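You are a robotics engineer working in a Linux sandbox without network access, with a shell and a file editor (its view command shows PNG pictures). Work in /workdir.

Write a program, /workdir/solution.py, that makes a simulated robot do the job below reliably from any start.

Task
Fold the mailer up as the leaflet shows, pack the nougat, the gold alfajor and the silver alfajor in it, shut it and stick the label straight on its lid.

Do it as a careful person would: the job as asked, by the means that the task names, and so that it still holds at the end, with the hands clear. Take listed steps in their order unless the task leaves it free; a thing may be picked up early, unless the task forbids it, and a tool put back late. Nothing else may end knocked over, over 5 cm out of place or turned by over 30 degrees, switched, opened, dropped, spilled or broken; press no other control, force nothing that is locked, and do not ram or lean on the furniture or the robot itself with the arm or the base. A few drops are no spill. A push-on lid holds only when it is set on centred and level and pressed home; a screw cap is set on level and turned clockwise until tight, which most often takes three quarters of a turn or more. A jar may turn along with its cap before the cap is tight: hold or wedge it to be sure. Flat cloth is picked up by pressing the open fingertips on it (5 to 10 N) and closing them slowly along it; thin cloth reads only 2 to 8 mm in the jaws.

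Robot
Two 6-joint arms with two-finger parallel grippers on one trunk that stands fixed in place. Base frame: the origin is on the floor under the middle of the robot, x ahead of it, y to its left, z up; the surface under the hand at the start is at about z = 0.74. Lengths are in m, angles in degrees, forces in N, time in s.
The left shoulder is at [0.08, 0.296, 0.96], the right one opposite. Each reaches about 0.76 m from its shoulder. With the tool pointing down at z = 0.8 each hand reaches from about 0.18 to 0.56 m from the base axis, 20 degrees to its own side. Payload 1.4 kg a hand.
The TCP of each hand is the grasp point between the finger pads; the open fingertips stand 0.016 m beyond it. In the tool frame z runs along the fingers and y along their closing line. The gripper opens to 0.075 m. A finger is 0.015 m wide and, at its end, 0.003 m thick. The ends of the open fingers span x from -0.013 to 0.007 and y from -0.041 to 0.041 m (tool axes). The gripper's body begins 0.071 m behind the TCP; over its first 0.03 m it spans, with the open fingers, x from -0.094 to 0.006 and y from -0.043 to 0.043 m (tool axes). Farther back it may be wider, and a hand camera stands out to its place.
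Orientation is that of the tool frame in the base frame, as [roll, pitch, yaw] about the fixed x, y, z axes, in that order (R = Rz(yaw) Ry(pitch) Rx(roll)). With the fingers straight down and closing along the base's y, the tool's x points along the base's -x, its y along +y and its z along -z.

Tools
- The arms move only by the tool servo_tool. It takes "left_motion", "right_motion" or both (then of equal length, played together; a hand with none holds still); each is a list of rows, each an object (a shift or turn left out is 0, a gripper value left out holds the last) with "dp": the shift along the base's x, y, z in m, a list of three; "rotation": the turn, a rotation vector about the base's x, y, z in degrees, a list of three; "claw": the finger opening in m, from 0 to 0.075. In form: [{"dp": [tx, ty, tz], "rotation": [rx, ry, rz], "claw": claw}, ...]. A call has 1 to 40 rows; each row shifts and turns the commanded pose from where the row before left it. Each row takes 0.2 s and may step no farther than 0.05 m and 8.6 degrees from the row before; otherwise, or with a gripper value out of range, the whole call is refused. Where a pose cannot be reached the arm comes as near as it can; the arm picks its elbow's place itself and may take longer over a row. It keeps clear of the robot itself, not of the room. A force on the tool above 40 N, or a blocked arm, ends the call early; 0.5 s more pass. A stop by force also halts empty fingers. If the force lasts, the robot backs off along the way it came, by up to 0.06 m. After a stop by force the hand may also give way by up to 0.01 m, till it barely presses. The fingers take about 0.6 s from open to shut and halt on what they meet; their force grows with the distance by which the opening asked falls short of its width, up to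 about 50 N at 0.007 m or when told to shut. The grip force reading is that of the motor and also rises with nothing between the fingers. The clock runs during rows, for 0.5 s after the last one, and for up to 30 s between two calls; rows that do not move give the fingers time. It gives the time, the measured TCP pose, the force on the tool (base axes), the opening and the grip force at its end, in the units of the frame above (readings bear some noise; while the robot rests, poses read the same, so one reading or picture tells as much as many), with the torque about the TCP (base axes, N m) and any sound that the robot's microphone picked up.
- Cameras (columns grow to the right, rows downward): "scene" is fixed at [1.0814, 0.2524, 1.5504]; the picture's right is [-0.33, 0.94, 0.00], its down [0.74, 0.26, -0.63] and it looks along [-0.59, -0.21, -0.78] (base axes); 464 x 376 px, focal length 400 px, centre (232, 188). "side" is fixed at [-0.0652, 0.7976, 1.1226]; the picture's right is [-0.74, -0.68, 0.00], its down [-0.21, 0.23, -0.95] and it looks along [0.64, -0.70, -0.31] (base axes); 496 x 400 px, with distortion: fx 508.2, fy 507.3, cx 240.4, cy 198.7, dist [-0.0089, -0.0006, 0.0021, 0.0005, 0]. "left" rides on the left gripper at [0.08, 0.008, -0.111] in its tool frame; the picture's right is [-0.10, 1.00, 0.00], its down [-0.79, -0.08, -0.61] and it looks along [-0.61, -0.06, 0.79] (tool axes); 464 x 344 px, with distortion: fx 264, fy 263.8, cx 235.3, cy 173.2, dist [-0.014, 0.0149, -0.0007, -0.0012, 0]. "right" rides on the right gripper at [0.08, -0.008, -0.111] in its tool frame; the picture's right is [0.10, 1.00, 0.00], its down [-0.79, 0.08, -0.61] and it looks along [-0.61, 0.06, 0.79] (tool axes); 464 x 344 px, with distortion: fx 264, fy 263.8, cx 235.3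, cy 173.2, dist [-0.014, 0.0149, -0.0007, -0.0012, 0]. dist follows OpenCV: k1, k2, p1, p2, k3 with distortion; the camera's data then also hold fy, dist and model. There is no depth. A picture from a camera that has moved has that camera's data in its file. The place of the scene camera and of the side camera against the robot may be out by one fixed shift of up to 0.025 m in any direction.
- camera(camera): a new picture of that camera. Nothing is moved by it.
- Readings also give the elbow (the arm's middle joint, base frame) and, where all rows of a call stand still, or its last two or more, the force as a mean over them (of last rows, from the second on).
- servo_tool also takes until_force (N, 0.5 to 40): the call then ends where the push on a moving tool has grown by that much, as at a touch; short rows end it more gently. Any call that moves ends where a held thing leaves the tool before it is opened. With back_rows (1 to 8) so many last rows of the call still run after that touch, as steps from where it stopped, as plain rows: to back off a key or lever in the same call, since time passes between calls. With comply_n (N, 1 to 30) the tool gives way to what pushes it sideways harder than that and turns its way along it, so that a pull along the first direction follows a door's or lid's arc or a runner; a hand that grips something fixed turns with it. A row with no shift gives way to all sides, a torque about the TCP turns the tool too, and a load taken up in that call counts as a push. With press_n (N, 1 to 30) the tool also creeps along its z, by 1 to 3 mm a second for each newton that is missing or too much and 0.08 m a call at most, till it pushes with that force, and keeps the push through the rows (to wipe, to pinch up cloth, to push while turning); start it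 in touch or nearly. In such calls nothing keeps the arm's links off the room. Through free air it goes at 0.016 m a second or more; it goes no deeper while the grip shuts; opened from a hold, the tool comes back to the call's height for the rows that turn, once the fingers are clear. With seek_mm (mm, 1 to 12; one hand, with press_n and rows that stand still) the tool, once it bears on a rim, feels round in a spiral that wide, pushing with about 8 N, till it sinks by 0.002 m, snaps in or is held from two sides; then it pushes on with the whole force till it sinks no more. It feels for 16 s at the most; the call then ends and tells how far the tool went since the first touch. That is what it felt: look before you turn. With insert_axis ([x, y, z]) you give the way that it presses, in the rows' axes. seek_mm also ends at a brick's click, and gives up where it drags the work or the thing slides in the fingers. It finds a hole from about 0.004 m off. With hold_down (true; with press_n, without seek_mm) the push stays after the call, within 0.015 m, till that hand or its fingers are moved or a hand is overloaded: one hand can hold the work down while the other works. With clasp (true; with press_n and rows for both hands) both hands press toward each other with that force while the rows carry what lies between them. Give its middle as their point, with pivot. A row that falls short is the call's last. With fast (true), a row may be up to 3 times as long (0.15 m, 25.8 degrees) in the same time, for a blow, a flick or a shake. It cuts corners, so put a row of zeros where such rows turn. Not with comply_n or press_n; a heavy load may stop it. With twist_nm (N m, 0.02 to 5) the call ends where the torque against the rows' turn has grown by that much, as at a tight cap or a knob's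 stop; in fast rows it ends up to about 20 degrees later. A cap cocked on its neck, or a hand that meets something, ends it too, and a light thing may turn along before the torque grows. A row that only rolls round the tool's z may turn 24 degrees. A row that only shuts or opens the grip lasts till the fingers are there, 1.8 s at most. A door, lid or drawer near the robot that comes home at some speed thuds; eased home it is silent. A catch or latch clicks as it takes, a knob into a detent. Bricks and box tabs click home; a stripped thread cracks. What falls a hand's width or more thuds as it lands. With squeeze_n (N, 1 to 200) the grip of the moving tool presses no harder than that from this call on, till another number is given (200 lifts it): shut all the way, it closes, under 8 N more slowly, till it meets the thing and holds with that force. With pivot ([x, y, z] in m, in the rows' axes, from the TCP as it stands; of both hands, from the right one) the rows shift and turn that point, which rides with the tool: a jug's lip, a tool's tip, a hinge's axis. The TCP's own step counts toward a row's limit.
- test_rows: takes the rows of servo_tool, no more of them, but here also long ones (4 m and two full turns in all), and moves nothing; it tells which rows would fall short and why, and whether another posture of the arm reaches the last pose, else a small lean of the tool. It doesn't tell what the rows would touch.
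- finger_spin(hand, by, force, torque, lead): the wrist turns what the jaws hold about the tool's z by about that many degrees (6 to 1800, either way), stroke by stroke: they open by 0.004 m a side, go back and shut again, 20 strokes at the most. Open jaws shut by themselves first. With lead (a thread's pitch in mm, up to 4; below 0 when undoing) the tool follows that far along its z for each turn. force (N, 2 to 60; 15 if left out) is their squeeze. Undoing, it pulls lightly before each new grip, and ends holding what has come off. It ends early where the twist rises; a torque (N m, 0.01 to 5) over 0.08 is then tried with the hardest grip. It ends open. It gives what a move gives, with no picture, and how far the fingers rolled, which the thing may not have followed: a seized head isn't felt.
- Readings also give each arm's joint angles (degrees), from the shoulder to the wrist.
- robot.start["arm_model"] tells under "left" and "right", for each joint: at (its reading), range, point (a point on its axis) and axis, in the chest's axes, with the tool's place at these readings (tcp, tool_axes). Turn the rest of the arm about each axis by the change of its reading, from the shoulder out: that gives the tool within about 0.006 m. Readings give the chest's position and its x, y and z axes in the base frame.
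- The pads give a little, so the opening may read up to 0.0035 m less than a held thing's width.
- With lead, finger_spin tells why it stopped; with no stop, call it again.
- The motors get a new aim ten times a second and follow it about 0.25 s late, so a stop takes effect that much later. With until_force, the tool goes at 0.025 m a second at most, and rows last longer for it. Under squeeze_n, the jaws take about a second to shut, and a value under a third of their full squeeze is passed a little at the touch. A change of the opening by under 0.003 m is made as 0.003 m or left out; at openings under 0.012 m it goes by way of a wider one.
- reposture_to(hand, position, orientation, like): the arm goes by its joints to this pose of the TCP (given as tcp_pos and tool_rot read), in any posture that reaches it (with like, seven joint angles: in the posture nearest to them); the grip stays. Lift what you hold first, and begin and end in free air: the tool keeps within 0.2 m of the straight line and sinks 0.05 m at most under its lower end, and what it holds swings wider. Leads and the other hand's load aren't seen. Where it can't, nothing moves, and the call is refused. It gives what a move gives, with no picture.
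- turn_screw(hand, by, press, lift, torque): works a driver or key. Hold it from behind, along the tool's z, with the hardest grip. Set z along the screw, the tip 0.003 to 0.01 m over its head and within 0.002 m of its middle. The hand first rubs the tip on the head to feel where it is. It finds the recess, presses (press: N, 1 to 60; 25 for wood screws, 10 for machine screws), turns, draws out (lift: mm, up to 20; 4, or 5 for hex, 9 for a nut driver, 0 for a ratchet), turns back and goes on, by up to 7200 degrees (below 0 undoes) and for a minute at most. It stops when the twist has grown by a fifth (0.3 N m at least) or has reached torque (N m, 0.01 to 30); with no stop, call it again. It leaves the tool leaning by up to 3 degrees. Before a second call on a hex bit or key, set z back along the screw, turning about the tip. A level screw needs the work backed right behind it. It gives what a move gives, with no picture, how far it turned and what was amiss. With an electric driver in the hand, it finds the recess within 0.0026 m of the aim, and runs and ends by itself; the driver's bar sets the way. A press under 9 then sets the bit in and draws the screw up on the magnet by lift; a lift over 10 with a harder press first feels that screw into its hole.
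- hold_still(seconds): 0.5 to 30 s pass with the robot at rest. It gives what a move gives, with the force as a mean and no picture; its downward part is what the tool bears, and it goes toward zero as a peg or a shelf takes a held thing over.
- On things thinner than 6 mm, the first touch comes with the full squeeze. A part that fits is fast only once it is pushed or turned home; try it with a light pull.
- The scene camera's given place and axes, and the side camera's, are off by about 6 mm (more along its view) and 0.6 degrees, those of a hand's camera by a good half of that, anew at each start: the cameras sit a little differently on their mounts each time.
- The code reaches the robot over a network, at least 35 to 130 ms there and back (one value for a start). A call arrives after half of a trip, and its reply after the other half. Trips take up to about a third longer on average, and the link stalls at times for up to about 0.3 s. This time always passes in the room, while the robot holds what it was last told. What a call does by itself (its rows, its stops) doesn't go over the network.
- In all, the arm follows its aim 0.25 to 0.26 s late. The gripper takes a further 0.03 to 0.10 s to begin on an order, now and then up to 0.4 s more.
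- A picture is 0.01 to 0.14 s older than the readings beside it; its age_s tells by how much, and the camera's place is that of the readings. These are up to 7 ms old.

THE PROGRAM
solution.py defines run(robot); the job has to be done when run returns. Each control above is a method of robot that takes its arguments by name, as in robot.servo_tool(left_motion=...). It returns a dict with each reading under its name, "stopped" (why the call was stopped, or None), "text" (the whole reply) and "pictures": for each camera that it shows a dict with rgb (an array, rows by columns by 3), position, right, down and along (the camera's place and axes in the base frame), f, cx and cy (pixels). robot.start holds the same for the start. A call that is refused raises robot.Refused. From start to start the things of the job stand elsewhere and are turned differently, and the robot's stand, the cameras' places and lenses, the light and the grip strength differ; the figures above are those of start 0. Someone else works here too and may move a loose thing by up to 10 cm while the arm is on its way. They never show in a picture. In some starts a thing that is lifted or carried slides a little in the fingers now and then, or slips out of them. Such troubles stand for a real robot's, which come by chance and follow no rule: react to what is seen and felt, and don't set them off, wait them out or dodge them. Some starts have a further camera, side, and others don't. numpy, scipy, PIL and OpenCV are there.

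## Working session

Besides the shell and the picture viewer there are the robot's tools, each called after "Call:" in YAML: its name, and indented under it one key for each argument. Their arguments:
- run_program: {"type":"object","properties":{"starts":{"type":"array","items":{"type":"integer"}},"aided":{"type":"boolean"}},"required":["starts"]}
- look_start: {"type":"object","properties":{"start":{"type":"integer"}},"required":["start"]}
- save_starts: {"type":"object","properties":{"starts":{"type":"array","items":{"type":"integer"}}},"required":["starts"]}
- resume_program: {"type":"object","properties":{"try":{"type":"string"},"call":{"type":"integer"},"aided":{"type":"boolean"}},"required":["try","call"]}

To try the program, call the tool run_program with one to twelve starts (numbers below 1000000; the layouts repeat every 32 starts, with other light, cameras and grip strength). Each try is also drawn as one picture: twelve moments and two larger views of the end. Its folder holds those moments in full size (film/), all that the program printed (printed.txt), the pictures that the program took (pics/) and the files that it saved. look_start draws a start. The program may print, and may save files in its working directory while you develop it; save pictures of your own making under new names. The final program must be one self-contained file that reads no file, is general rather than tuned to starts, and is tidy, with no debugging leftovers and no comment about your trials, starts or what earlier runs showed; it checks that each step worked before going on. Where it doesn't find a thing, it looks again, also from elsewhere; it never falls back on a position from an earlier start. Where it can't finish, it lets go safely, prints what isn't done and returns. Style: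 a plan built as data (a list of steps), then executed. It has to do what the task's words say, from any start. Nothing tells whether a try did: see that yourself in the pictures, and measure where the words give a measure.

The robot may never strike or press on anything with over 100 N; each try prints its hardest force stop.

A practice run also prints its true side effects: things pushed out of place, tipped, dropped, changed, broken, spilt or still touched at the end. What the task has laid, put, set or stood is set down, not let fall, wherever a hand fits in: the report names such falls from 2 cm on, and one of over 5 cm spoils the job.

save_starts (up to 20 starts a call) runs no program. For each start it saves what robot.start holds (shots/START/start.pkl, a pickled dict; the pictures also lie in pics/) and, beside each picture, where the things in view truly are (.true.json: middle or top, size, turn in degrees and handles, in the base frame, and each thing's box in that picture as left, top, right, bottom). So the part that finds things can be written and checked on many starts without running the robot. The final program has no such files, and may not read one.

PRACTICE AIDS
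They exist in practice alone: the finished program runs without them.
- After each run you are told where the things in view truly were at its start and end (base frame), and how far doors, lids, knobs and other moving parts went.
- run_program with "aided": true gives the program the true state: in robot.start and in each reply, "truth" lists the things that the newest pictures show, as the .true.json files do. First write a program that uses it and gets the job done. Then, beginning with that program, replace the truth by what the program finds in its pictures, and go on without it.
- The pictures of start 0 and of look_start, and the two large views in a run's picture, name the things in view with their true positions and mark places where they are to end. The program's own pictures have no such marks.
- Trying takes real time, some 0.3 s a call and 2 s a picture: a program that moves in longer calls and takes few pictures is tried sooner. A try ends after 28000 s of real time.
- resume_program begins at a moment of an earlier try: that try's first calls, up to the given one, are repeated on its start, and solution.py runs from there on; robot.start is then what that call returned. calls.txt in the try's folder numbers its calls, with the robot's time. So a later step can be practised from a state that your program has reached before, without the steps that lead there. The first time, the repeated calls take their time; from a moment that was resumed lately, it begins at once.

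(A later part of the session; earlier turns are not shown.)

```bash
cd /workdir && sed -n '166,176p' runs/073_start190/calls.txt | cut -c1-300; grep -h -E "out of reach|anchor|stopped in" runs/073_*/log.txt | grep -v "cut short" | cut -c1-250
```

```text
166 359.4 s camera
167 359.6 s camera
168 359.8 s camera
169 369.9 s servo_tool
170 375.0 s servo_tool
171 379.6 s servo_tool
172 381.0 s servo_tool
173 385.4 s servo_tool
174 385.5 s camera
175 385.5 s camera
176 385.6 s camera
   [105 servo_tool] stopped in row 9 (left hand): the held thing left the tool; the commanded pose is now the measured one
   [102 servo_tool] left hand out of reach, approached as far as the arm can: row 1 (row 1: the arm can't take that pose from this posture; short by 0.0 m and 8.0 degrees)
   [165 servo_tool] left hand out of reach, approached as far as the arm can: row 17 (row 17: the arm would meet the other arm; short by 0.016 m and 4.0 degrees)
   [299 servo_tool] stopped in row 1 (left hand): the held thing left the tool; the commanded pose is now the measured one
   [122 servo_tool] left hand out of reach, approached as far as the arm can: row 17 (row 17: the arm would meet the other arm; short by 0.009 m and 2.0 degrees)
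   [428 servo_tool] stopped in row 6 (right hand): the held thing left the tool; the commanded pose is now the measured one
   [224 servo_tool] left hand out of reach, approached as far as the arm can: row 11 (row 11: the arm would meet the other arm; short by 0.013 m and 2.0 degrees)
anchor refused
   [227 servo_tool] stopped in row 9 (right hand): the held thing left the tool; the commanded pose is now the measured one
   [126 servo_tool] stopped in row 8 (left hand): the held thing left the tool; the commanded pose is now the measured one
   [169 servo_tool] left hand out of reach, approached as far as the arm can: row 24 (row 24: the arm would meet the other arm; short by 0.025 m and 5.0 degrees)
anchor refused
anchor refused
```

```bash
cd /workdir && cut -c1-170 runs/073_start183/log.txt | grep -v "^== saved" | sed -n '4,200p' | grep -v -E "^  (down|press|near|opening|leave|ease|up)|^left|^right|^scene|^calib"
```

```text
STEP 1 Survey
  seek label 0.76 [ 0.351 -0.275] 18 err [ 1. -4.] -1
  seek nougat 0.54 [0.597 0.187] -77 err [ 5. -0.] -0
  seek gold alfajor 0.58 [ 0.257 -0.236] 0 err [ 1. -5.] 0
  seek silver alfajor 0.64 [ 0.397 -0.448] 0 err [-1. -4.] -0
bounds [0.185 0.36 ] [ 0.6   -0.085]
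STEP 2 Slide
slide 15.1 9.7 [ 0.35   0.055 -4.   ]
PLAN Slide  ['left'] cost 0.00 worst 0.00 1 heading=-130 pitch=9.98 u=0.0199 call 44
  look [(343, 372), (112, 122), (203, 246)] err -0.3 0.1 -0.0
  drag    l off[ 1 -2 1] F[ 2.6 0.6 -6.2]  M[0.363, 0.058, 0.741] -3
  look [(354, 371), (134, 151), (209, 249)] err -0.3 -0.0 -0.7
slide 8.2 6.7 [ 0.35   0.085 -8.   ]
PLAN Slide  ['left'] cost 0.00 worst 0.00 1 heading=-80.2 pitch=9.93 u=0.02 call 55
  look [(318, 334), (100, 103), (173, 222)] err -0.6 -0.4 -0.7
  drag    l off[-1 -1 1] F[-0.6 2.7 -6.7]  M[0.358, 0.088, 0.741] -7
  look [(310, 342), (125, 139), (201, 246)] err -0.2 -1.0 -0.7
slide 5.5 3.5 [0.4   0.175 0.   ]
PLAN Slide  ['left'] cost 0.00 worst 0.00 1 heading=-54.7 pitch=10 u=0.02 call 66
  look [(337, 368), (92, 115), (196, 240)] err -0.4 -1.2 -0.7
  drag    l off[3 0 0] F[ 0.8 2.6 -5.4]  M[0.385, 0.168, 0.742] -15
  look [(322, 362), (155, 175), (202, 222)] err 0.5 -0.8 -0.5
slide 4.0 0.0 [0.38  0.175 0.   ]
PLAN Slide  ['left'] cost 0.00 worst 0.00 1 heading=-64.2 pitch=10 u=0.02 call 77
  look [(280, 324), (90, 98), (202, 222)] err 0.4 -1.2 -0.4
  drag    l off[11 -4 0] F[-1.7 3. -4.1]  M[0.387, 0.182, 0.741] -16
  look [(329, 369), (195, 223), (200, 218)] err 0.1 -1.0 0.0
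slide 4.8 0.0 [0.38  0.175 0.   ]
PLAN Slide  ['left'] cost 0.00 worst 0.00 1 heading=-53.9 pitch=9.97 u=0.0201 call 88
  look [(294, 331), (99, 113), (200, 218)] err 0.2 -1.1 0.1
  drag    l off[17 -8 0] F[-1.8 0.2 -3.2]  M[0.387, 0.183, 0.741] -17
  look [(328, 369), (174, 192), (201, 218)] err 0.2 -1.0 -0.2
slide 5.0 0.0 [0.38  0.175 0.   ]
PLAN Slide  ['left'] cost 0.00 worst 0.00 1 heading=24.9 pitch=9.99 u=0.0201 call 99
  look [(302, 349), (156, 188), (200, 218)] err 0.3 -1.0 -0.2
  drag    l off[5 4 0] F[ 0.9 -2.1 -4.8]  M[0.385, 0.184, 0.741] -16
  look [(334, 358), (122, 138), (199, 218)] err 0.5 -0.5 -0.7
slide 4.7 0.0 [0.38  0.175 0.   ]
PLAN Slide  ['left'] cost 0.00 worst 0.00 1 heading=-68.1 pitch=9.96 u=0.02 call 110
  look [(298, 329), (95, 103), (199, 218)] err 0.0 -1.2 -0.6
  drag    l off[ 10 -13  1] F[ 0.2 1.4 -4.3]  M[0.384, 0.183, 0.742] -16
  look [(339, 361), (191, 224), (199, 217)] err 0.1 -1.7 -0.0
slide 4.9 0.0 [0.38  0.175 0.   ]
STEP 3 Calibrate
STEP 4 Pry
PLAN Pry front ['left', -1, 48] cost 0.71 worst 0.47 1 side=0.352 along=0.0528 pitch=1.96 end pitch=-25 call 145
  look [(383, 399), (106, 136), (154, 168)] err -0.3 -0.3 0.0
  roll    l off[ -4 -11 -3] F[ -1.1  3.5 -12.6]  M[0.383, 0.186, 0.742] -17
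  look [(354, 398), (82, 98), (153, 167)] err 0.3 -0.3 -0.4 f 3/2
PLAN Pry front ['left', 1, 48] cost 0.36 worst 0.32 1 side=-0.165 along=0.047 pitch=1.97 end pitch=-25 call 159
  look [(369, 411), (124, 139), (152, 167)] err 0.3 -0.4 -0.4 f 2/2
  look [(373, 411), (124, 138), (152, 168)] err 0.3 0.0 -0.3 f 2/2
PLAN Pry front ['left', -1, 48] cost 0.88 worst 0.52 1 side=0.697 along=0.0543 pitch=1.97 end pitch=-25 call 171
  look [(362, 401), (103, 129), (154, 168)] err 0.4 0.2 -0.2 f 2/2
  roll    l off[ -3 -10  2] F[ -1.1  3.6 -13.6] f48 M[0.388, 0.193, 0.742] -18
  look [(363, 399), (76, 78), (151, 164)] err -0.3 0.0 -0.0 f 24/24
PLAN Pry front ['right', 1, 48] cost 0.34 worst 0.00 3 side=-0.225 along=0.0448 pitch=13.1 end pitch=25.9 call 186
  look [(364, 407), (195, 227), (109, 138)] err 0.3 0.7 -0.1 f 25/24
  roll    r off[ 0 2 -4] F[ 0.3 -1. -11. ] f79 M[0.39, 0.196, 0.741] -19
  look [(349, 399), (214, 257), (106, 119)] err 0.2 1.7 -0.1 f 45/43
STEP 5 Carry
PLAN Carry front ['right', -1, 32] cost 1.78 worst 0.44 8 u=-0.0941 v=-0.00582 aim=35.1 call 203
  look [(379, 419), (225, 264), (139, 156)] err 0.0 0.9 -0.1 f 45/43
  around  r off[ 0 -1 -3] F[-0.3 -0.7 0.6] f43 M[0.39, 0.195, 0.742] -19
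  shut    r off[ 0 5 10] F[ 0.4 1.1 -1.9] b2 f74 M[0.393, 0.198, 0.744] -19
  fold    r off[5 7 1] F[ 0.4 -0.3 -6.1] f138 Lfe-4 Rfe-4 M[0.393, 0.197, 0.741] -18
  dwell   r off[5 7 1] F[ 0.4 -0.1 -6.1] f139 Lfe-6 Rfe-6 M[0.393, 0.197, 0.741] -18
  look [(380, 410), (241, 302), (186, 246)] err -0.0 1.1 -0.2 f 84/82
STEP 6 Carry
PLAN Carry left front ear ['left', -1, 0] cost 1.68 worst 0.25 2 u=-0.104 v=0.108 aim=-2.26 hold u=0.0233 hold v=-0.169 hold heading=65.8 hold pitch=8.92 hold roll=-0.139
  relocating [(3, 399), (0, 175), (5, 273)]
  look [(355, 375), (0, 0), (106, 124)] err -1.1 -1.0 -0.0 f 85/83
PLAN Carry left front ear ['left', -1, 0] cost 1.68 worst 0.25 2 u=-0.104 v=0.108 aim=-0.556 hold u=0.0115 hold v=-0.162 hold heading=36.5 hold pitch=10 hold roll=-2.27 c
   [224 servo_tool] left hand out of reach, approached as far as the arm can: row 11 (row 11: the arm would meet the other arm; short by 0.013 m and 2.0 degrees)
cut short None ['left hand out of reach, approached as far as the arm can: row 11 (row 11: the arm would meet the other arm; short by 0.013 m and 2.0 degrees)']
anchor refused
   [227 servo_tool] stopped in row 9 (right hand): the held thing left the tool; the commanded pose is now the measured one
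cut short stopped in row 9 (right hand): the held thing left the tool; the commanded pose is now the measured one []
  relocating [(12, 317), (9, 153), (5, 225)]
  look [(306, 391), (60, 71), (98, 210)] err -1.3 -0.5 -0.7 f 84/82
PLAN Carry left front ear ['left', 1, 0] cost 2159.59 worst 31.62 8 u=-0.095 v=0.115 aim=18.3 hold u=0.0106 hold v=-0.191 hold heading=97.1 hold pitch=3.13 hold roll=6.01
  key fold ['left'] [(31.62, 2), (0.0, 0), (1.17, 12), (0.0, 0), (0.0, 0)] ['l:front']
PLAN Carry left front ear ['left', 1, 0] cost 2160.59 worst 31.67 8 u=-0.0961 v=0.115 aim=18.3 hold u=0.00163 hold v=-0.178 hold heading=64.2 hold pitch=35.4 hold roll=-1
  key fold ['left'] [(31.67, 2), (0.0, 0), (1.19, 12), (0.0, 0), (0.0, 0)] ['l:front']
UNFINISHED 6 the hands cannot get at it
   label {'centre': [0.36, -0.267, 0.815], 'size': [0.055, 0.085, 0.0], 'yaw': -71.0, 'tilt': 0, 'foot_top_z': [0.814, 0.816]} [0.0211, 0.0]
```

```bash
cd /workdir && sed -n '212,232p' runs/073_start183/calls.txt | tr '\n' ';'; ls runs/073_start183/pics/*.png | tail -24 | xargs -n1 basename | tr '\n' ' '; cat > seq.py <<'E'
import sys,cv2,glob,numpy as np,os
run=sys.argv[1]; fs=sorted(glob.glob(f'/workdir/runs/{run}/pics/*.png'))
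if ':' in sys.argv[2]:
    a,b=[int(x) if x else None for x in sys.argv[2].split(':')]; fs=[f for f in fs if len(sys.argv)<4 or any(k in f.split('/')[-1] for k in sys.argv[3].split(','))][a:b]
else: fs=[f for n in sys.argv[2].split(',') for f in fs if os.path.basename(f).startswith('%03d_'%int(n))]
ims=[]
for f in fs:
    im=cv2.resize(cv2.imread(f),(464,344)); cv2.putText(im,os.path.basename(f),(3,14),0,0.5,(0,255,255)); ims.append(im)
while len(ims)%3: ims.append(ims[0]*0)
cv2.imwrite('/workdir/v/a.png',np.vstack([np.hstack(ims[i:i+3]) for i in range(0,len(ims),3)]))
E
python3 seq.py 073_start183 -14:-3 scene,left,right
```

```text
212 399.1 s hold_still;213 403.4 s servo_tool;214 404.7 s servo_tool;215 406.7 s servo_tool;216 406.8 s camera;217 406.8 s camera;218 406.9 s camera;219 417.6 s servo_tool;220 421.8 s servo_tool;221 421.9 s camera;222 421.9 s camera;223 422.0 s camera;224 433.2 s servo_tool;225 434.2 s reposture_to;226 438.6 s servo_tool;227 441.4 s servo_tool;228 442.2 s reposture_to;229 443.0 s reposture_to;230 444.4 s servo_tool;231 446.5 s servo_tool;232 446.6 s camera;205_scene.png 206_left.png 207_right.png 210_scene.png 211_left.png 212_right.png 223_scene.png 224_left.png 225_right.png 227_scene.png 228_left.png 229_right.png 239_scene.png 240_left.png 241_right.png 244_scene.png 245_left.png 246_right.png 257_scene.png 258_left.png 259_right.png 260_scene.png 261_left.png 262_right.png 
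```

View /workdir/v/a.png

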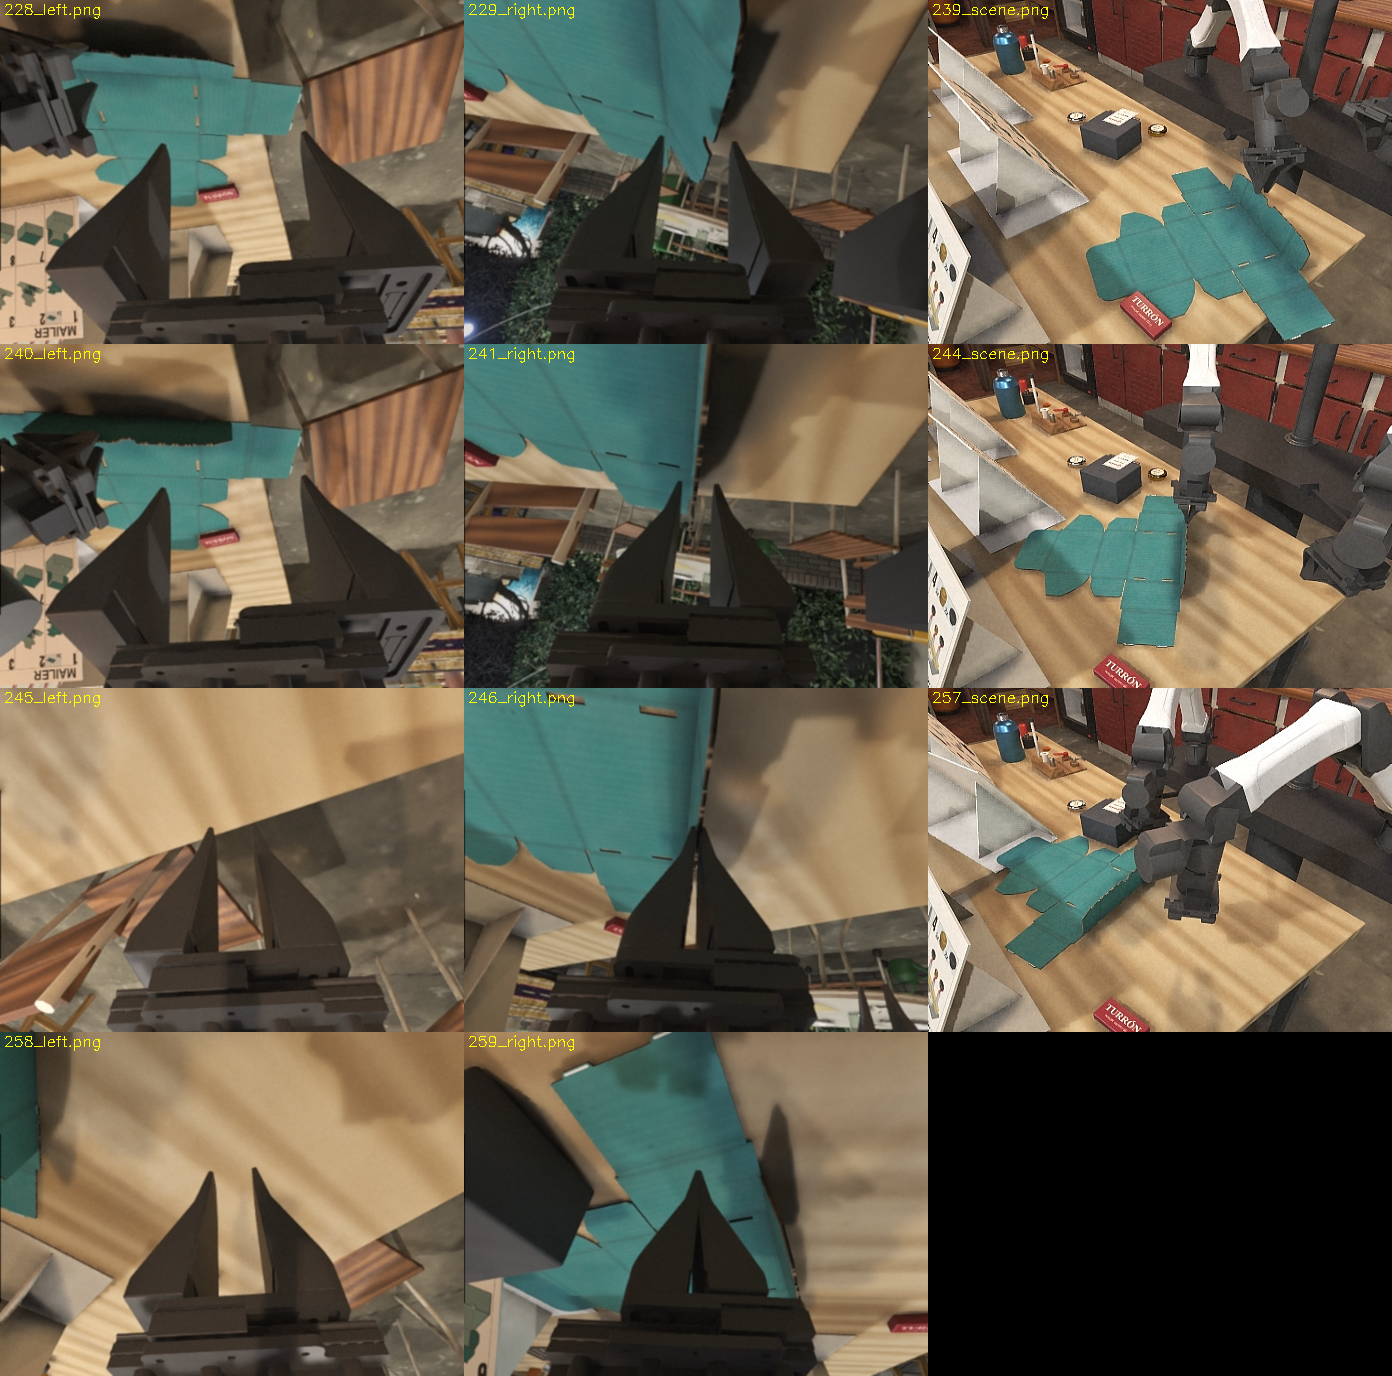

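```bash
cd /workdir && cut -c1-165 runs/073_start173/log.txt | grep -v "^== saved" | sed -n '/^STEP 5 /,$p' | grep -v -E "^  (down|press|near|opening|leave|ease|up|dwell|around|shut|fold|roll) |^left|^right|^scene|^calib" | sed -E 's/ hold (u|v|heading|pitch|roll)=[-0-9.e]+//g; s/  look \[[^]]*\]/ L/'
```

```text
STEP 5 Carry
PLAN Carry front ['left', 1, 22] cost 2.57 worst 0.59 1 u=-0.0869 v=0.00813 aim=-45.4 call 87
 L err 0.8 0.7 -0.6 f 50/50
 L err 0.6 0.4 -0.6 f 82/82
STEP 6 Carry
PLAN Carry left front ear ['left', -1, 0] cost 1.63 worst 0.25 2 u=-0.104 v=0.113 aim=-12 hold roll=
 L err 0.8 -0.4 -0.5 f 83/82
 L err 2.4 -0.1 -0.5 f 83/82 Lfe 83/82
STEP 7 Carry
PLAN Carry right front ear ['left', 1, 0] cost 1.84 worst 0.25 1 u=-0.105 v=-0.11 aim=-13.1
   [122 servo_tool] left hand out of reach, approached as far as the arm can: row 17 (row 17: the arm would meet the other arm; short by 0.009 m and 2.0 degrees)
cut short None ['left hand out of reach, approached as far as the arm can: row 17 (row 17: the arm would meet the other arm; short by 0.009 m and 2.0 degrees)']
 L err 0.7 0.8 -1.1 f 85/82 Lfe 83/82
 L err 1.4 0.9 -0.4 f 83/83 Lfe 83/82 Rfe 80/81
STEP 8 Pry
PLAN Pry right back ear ['left', -1, 56] cost 0.00 worst 0.00 1 side=0.0904 along=0.085 pitch=1.87 end pitch=2.05 call 145
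 L err 3.0 -1.8 -0.2 f 83/83 Lfe 83/? Rfe 80/81
 L err 1.7 -0.7 -0.6 f 83/83 Lfe 83/? Rfe 80/81 Rbe 29/29
PLAN Pry right back ear ['left', -1, 56] cost 0.00 worst 0.00 1 side=-0.951 along=0.085 pitch=1.98 end pitch=1.82 call 162
 L err 2.6 -1.1 -0.5 f 83/83 Lfe 83/? Rfe 80/81 Rbe 29/29
 L err 1.8 1.1 -1.0 f 83/82 Lfe 83/? Rfe 80/81 Rbe 58/61
STEP 9 Carry
PLAN Carry right back ear ['left', 1, 22] cost 1.30 worst 0.25 1 u=0.088 v=-0.1 aim=85.1 call 178
 L err 3.4 0.7 -0.8 f 83/82 Lfe 83/? Rfe 80/81 Rbe 60/61
 L err 2.9 -0.3 -0.0 f 83/82 Lfe 83/? Rfe 80/81 Rbe 82/82
STEP 10 Pry
PLAN Pry left back ear ['left', 1, 56] cost 0.00 worst 0.00 1 side=-0.422 along=0.0851 pitch=1.68 end pitch=6.37 call 193
 L err 1.4 0.8 0.1 f 83/82 Lfe 83/82 Rfe 80/? Rbe 82/82
 L err 1.1 1.2 0.1 f 83/82 Lfe 83/82 Lbe 9/8 Rfe 80/? Rbe 82/82
PLAN Pry left back ear ['left', 1, 56] cost 0.02 worst 0.07 1 side=-0.0964 along=0.0864 pitch=1.47 end pitch=8.97 call 208
 L err 0.8 0.8 0.2 f 83/82 Lfe 83/82 Lbe 9/8 Rfe 80/? Rbe 82/82
 L err 1.8 1.5 -0.0 f 83/82 Lfe 83/82 Lbe 34/33 Rfe 80/? Rbe 82/82
PLAN Pry left back ear ['left', 1, 56] cost 0.03 worst 0.07 1 side=-0.828 along=0.0871 pitch=1.61 end pitch=9.07 call 224
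 L err 1.4 0.8 -0.0 f 83/82 Lfe 83/82 Lbe 36/33 Rfe 80/? Rbe 83/82
 L err 1.6 1.4 -0.1 f 83/82 Lfe 83/82 Lbe 66/63 Rfe 80/? Rbe 83/82
STEP 11 Carry
PLAN Carry left back ear ['left', -1, 22] cost 1.32 worst 0.25 2 u=0.0888 v=0.1 aim=-81.4 call 239
 L err 1.0 0.6 -0.0 f 83/82 Lfe 83/82 Lbe 66/63 Rfe 80/? Rbe 82/82
 L err 0.9 0.0 -0.1 f 83/82 Lfe 83/82 Lbe 83/82 Rfe 80/? Rbe 82/82
STEP 12 Hold
PLAN Hold  ['right'] cost 0.00 worst 0.00 1 call 254
 L err 1.0 -0.3 -0.5 f 83/82 Lfe 83/82 Lbe 83/? Rfe 80/81 Rbe 83/82
STEP 13 Carry
PLAN Carry left back ear ['left', -1, 0] cost 1.32 worst 0.25 2 u=0.0959 v=0.103 aim=-99.3 call 261
 L err 1.0 0.4 -0.5 f 83/? Lfe 83/82 Lbe 83/82 Rfe 80/? Rbe 84/?
 L err 1.7 0.6 -0.2 f 83/? b 29/29 Lfe 83/82 Lbe 83/82 Rfe 80/? Rbe 84/?
STEP 14 Carry
PLAN Carry left back ear ['left', -1, 0] cost 2.39 worst 0.61 2 u=0.105 v=0.0997 aim=-129 call 276
 L err 1.9 0.3 -0.2 f 83/? b 29/29 Lfe 83/82 Lbe 83/82 Rfe 80/? Rbe 84/?
  keep    l off[-15  2 -8] F[ 6.2  0.1 -15.9] Lbe84 Lfe82 Lo0 M[0.394, 0.166, 0.742] 9
 L err 0.5 1.5 -0.6 f 83/? Lfe 82/82 Lbe 88/84 Rfe 80/? Rbe 84/?
STEP 15 Release
  release r off[ 1 0 -1] F[0.2 0.2 0.8] f82 Lbe85 Lfe82 Lo0 M[0.395, 0.166, 0.742] 9
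 L err 0.3 1.5 -0.8 f 83/82 Lfe 82/82 Lbe 88/85 Rfe 80/? Rbe 84/?
STEP 16 Roll
PLAN Roll  ['right', 30] cost 14.90 worst 0.86 3 low u=0.0102 u=0.0267 low pitch=22.6 pitch=47 low roll=60 roll=46.1 call 294
 L err 0.8 1.6 -0.6 f 83/82 Lfe 84/82 Lbe 88/85 Rfe 80/? Rbe 84/?
  tip under lift push roll r off[-1 -2 -4] F[-0.6 -1.8 -0. ] l off[-12  1 -7] F[ 4.  0.2 -13. ] Lbe83 Lfe82 Lo12 Ri83 Rt63 M[0.399, 0.166, 0.741] 10
  close shut r off[ -5 -2 -11] F[-0.7 -0.7 2.8] Lbe84 Lfe82 Lo12 Ri117 Rlidw1 Rt62 M[0.397, 0.167, 0.742] 9
  sq 0.0089 7 r off[ -5 -2 -11] F[-0.6 -0.8 2.9] Lbe84 Lfe82 Lo12 Ri118 Rlidw1 Rt62 M[0.397, 0.167, 0.742] 9
  close shut r off[ -3 -1 -11] F[-1.7 -1.  3.6] Lbe85 Lfe82 Lo12 Ri120 Rlidw1 Rt59 M[0.396, 0.167, 0.742] 9
  sq 0.0082 38 r off[ -3 -1 -11] F[-1.6 -0.9 3.4] Lbe85 Lfe82 Lo12 Ri120 Rlidw1 Rt60 M[0.396, 0.167, 0.742] 9
  close shut r off[ -3 -1 -12] F[-1.6 -0.9 3.6] Lbe85 Lfe82 Lo12 Ri121 Rlidw1 Rt59 M[0.395, 0.167, 0.742] 8
  sq 0.0089 6 r off[ -4 -1 -12] F[-1.4 -0.8 3.7] Lbe85 Lfe82 Lo12 Ri120 Rlidw1 Rt60 M[0.395, 0.167, 0.742] 8
   [324 hold_still] heard: click, click
  home    r off[ -8 -3 -10] F[ 3.8 -0.6 -19. ] Lbe85 Lfe82 Lo12 M[0.395, 0.167, 0.741] 9
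 L err 6.7 -0.0 -1.2 Lfe 83/82 Lbe 88/85 Lo -0/12
STEP 17 Release
  release l off[-1 1 -2] F[-0.2 -0.2 -0. ] Lbe84 Lfe82 Rlidw1 M[0.407, 0.167, 0.741] 10
 L err 2.0 1.6 -1.9 Lfe 83/82 Lbe 88/84
STEP 18 Keep
PLAN Keep  ['right'] cost 0.66 worst 0.64 1 u=-0.00503 pitch=34.3 call 337
 L err 6.7 -0.5 -0.6 Lfe 83/?
  keep    r off[-2 -1 -5] F[-0.5 -0.1 -8.5] Lfe82 Rlidw1 M[0.408, 0.164, 0.742] 10
STEP 19 Roll
PLAN Roll  ['left', 30] cost 28.42 worst 0.87 3 low u=0.012 u=0.025 low pitch=19.3 pitch=47 low roll=60 roll=47.2 call 345
 L err 5.2 -7.3 0.7 Lfe 83/?
  tip under lift push roll l off[-6 2 -4] F[ 1.6 1.4 -1.8] r off[-5 -4 -6] F[-0.1 0.6 -9.4] Li45 Lt99 M[0.407, 0.159, 0.741] 10
  close shut l off[-10  3 -12] F[-4.5 0.9 7.6] Li69 Lt95 M[0.404, 0.162, 0.743] 11
  sq 0.0205 8 l off[ -9  3 -12] F[-4.3 0.8 7.4] Li69 Lt95 M[0.404, 0.162, 0.743] 11
  close shut l off[-11  5 -11] F[-1.8 0.1 4.5] Lt81 M[0.402, 0.164, 0.744] 12
  sq 0.0171 6 l off[-11  5 -11] F[-1.6 0.1 4.3] Lt81 M[0.402, 0.164, 0.744] 12
  close shut l off[ -9  7 -10] F[-2.6 -0.1 4.7] Li99 Lt73 M[0.403, 0.165, 0.743] 11
  sq 0.0141 6 l off[ -9  7 -10] F[-2.4 -0.1 4.7] Li99 Lt73 M[0.402, 0.165, 0.743] 11
  close shut l off[-11  8 -12] F[-2.6 -0.6 5.1] Li111 Lt69 M[0.403, 0.165, 0.743] 11
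  sq 0.0091 6 l off[-11  9 -12] F[-2.5 -0.6 5.1] Li111 Lt69 M[0.403, 0.165, 0.743] 11
   [366 servo_tool] heard: click, click
  home    l off[-18  9 -9] F[ 8.8  0.4 -22.4]  M[0.403, 0.164, 0.741] 11
 L err 1.7 3.1 -0.6
STEP 20 Shift
shift 59.9 0.2 [ 0.42  0.01 -4.  ]
 L err -0.0 1.2 -0.9
shift 0.2 0.2 [ 0.42  0.01 -4.  ]
STEP 21 Release
  release r off[1 0 0] F[0. 0.4 0. ] Rlidw1 M[0.435, 0.002, 0.741] -6
 L err 0.8 1.4 -0.6
STEP 22 Drag
PLAN Pick nougat ['left'] cost 739.56 worst 14.79 1 turn=-54 pitch=38 call 384
  key lift ['left'] [(14.79, 2), (0.0, 0), (0.0, 0)] []
PLAN Drag nougat ['left'] cost 0.00 worst 0.00 1 turn=-89 lean=35 call 384
  seek nougat 0.62 [0.725 0.362] 36 err [12. -1.] -0
  drag    l off[ 1 -2 3] F[-2.2 0.2 -4.2] Rlidw1 noug[0.641, 0.355, 0.748] M[0.435, 0.002, 0.741] -6
  seek nougat 0.64 [0.628 0.362] 37 err [ 8. -2.] -1
PLAN Pick nougat ['left'] cost 0.00 worst 0.00 1 turn=103 pitch=34 call 398
STEP 23 Pick
PLAN Pick nougat ['left'] cost 0.00 worst 0.00 1 turn=81.2 pitch=34 call 398
  seek nougat 0.61 [0.635 0.371] 38 err [15.  6.] -0
  lift    l off[-4 -3 -2] F[ 0.2 0.4 -0.8] Rlidw1 noug[0.639, 0.354, 0.842] M[0.435, 0.002, 0.741] -6
STEP 24 Put
PLAN Put nougat ['left'] cost 2.26 worst 0.78 1 heading=-1.36 pitch=35.6 roll=-6.94 call 408
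 L err 1.0 -0.5 -0.2
  set     l off[ 0 -1 1] F[ 0.3 0. -0.4]  noug[0.424, -0.034, 0.754] M[0.435, 0.001, 0.741] -6
STEP 25 Drag
PLAN Pick gold alfajor ['right'] cost 0.00 worst 0.00 1 turn=0.0619 pitch=34 call 417
STEP 26 Pick
PLAN Pick gold alfajor ['right'] cost 0.00 worst 0.00 1 turn=27.6 pitch=34 call 417
  seek gold alfajor 0.39 [ 0.397 -0.156] 0 err [-6. -3.] 0
  lift    r off[ 0 0 -2] F[-0.2 -0.5 1.2] Rlidw1 gold[0.411, -0.158, 0.848] M[0.435, 0.001, 0.741] -6
STEP 27 Put
PLAN Put gold alfajor ['right'] cost 2.16 worst 0.75 1 heading=0.536 pitch=36.4 roll=6.08 call 427
   [428 servo_tool] stopped in row 6 (right hand): the held thing left the tool; the commanded pose is now the measured one
cut short stopped in row 6 (right hand): the held thing left the tool; the commanded pose is now the measured one []
UNFINISHED 27 the gold alfajor slips from the fingers
STEP 25 Drag
STEP 26 Pick
STEP 27 Put
STEP 28 Drag
PLAN Pick silver alfajor ['right'] cost 0.00 worst 0.00 1 turn=14.4 pitch=34 call 431
STEP 29 Pick
PLAN Pick silver alfajor ['right'] cost 0.00 worst 0.00 1 turn=-18.9 pitch=34 call 431
  seek silver alfajor 0.46 [ 0.366 -0.28 ] 0 err [-10.  -2.] 0
  lift    r off[-2 1 -2] F[-0.1 -0.  0.4] Rlidw1 silv[0.375, -0.283, 0.847] M[0.435, 0.001, 0.741] -6
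STEP 30 Put
PLAN Put silver alfajor ['right'] cost 0.11 worst 0.05 1 heading=-0.194 pitch=39.2 roll=0.34 call 441
 L err 0.6 0.9 -0.0
  set     r off[-2 -2 -3] F[-0.2 -0.  0.6]  silv[0.444, 0.021, 0.786] M[0.435, 0.001, 0.741] -6
STEP 31 Keep
PLAN Keep  ['right'] cost 1.38 worst 0.70 1 u=-0.00801 pitch=42.4 call 451
 L err 1.4 0.1 -0.0
  keep    r off[-2 0 -2] F[ 0.3  0.3 -10.2] Rlidw1 M[0.435, 0.003, 0.741] -5
STEP 32 Shift
shift 0.1 0.2 [ 0.42  0.01 -4.  ]
STEP 33 Flap
PLAN Flap  ['left', 1] cost 1.58 worst 0.62 1 u=0.28 v=0.045 aim=242 call 458
  relocating [(126, 163), (123, 314), (21, 123)]
 L err 1.7 2.6 -0.5
 L err 1.2 -1.0 -0.2 flap 57/54
STEP 34 Release
  release r off[ 0 1 -1] F[-0.6 -0.3 0.8] lid-1 Rlidw1 flap46 M[0.438, 0.002, 0.741] -6
 L err -0.4 -0.5 -0.2 flap 48/46
STEP 35 Wings
PLAN Wings  [] cost 2.02 worst 0.25 1 left u=0.191 left aim=113 right u=0.191 right aim=114 call 479
 L err -0.0 1.2 0.4 flap 48/?
 L err 0.4 2.7 -0.8 flap 47/? Lo 94/90 Llidw 51/48 Rt 86/89 Rlidw 48/47
STEP 36 Enter
PLAN Enter  [] cost 2.79 worst 0.58 1 aim=110 call 494
 L err -0.4 1.7 -1.1 flap 47/? Lo 94/90 Llidw 49/48 Rt 86/89 Rlidw 46/47
  lower   l off[-7 -5 -3] F[ 0.6 -0.9 -0.5] r off[-6 4 -5] F[-0.4 -0.  0.3] Llidw52 lid5 Rlidw76 M[0.348, 0.019, 0.741] 23
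  relocating [(10, 266), (3, 109), (2, 109)]
 L err -0.8 1.2 -0.4 lid 4/2 flap 46/? Llidw 85/49 Rt 86/89 Rlidw 85/50
PLAN Enter  [] cost 26.10 worst 2.24 1 aim=127 call 507
  key leave ['left', 'right'] [(2.24, 2), (1.69, 0), (0.0, 0), (0.0, 0), (0.0, 0), (0.0, 0), (0.0, 0)] []
PLAN Enter  [] cost 26.10 worst 2.24 1 aim=127 call 507
  key leave ['left', 'right'] [(2.24, 2), (1.69, 0), (0.0, 0), (0.0, 0), (0.0, 0), (0.0, 0), (0.0, 0)] []
UNFINISHED 36 the hands cannot get at it
   label {'centre': [0.508, -0.173, 0.815], 'size': [0.055, 0.085, 0.0], 'yaw': -72.0, 'tilt': 0, 'foot_top_z': [0.814, 0.816]} [0.038, 0.0378]
```

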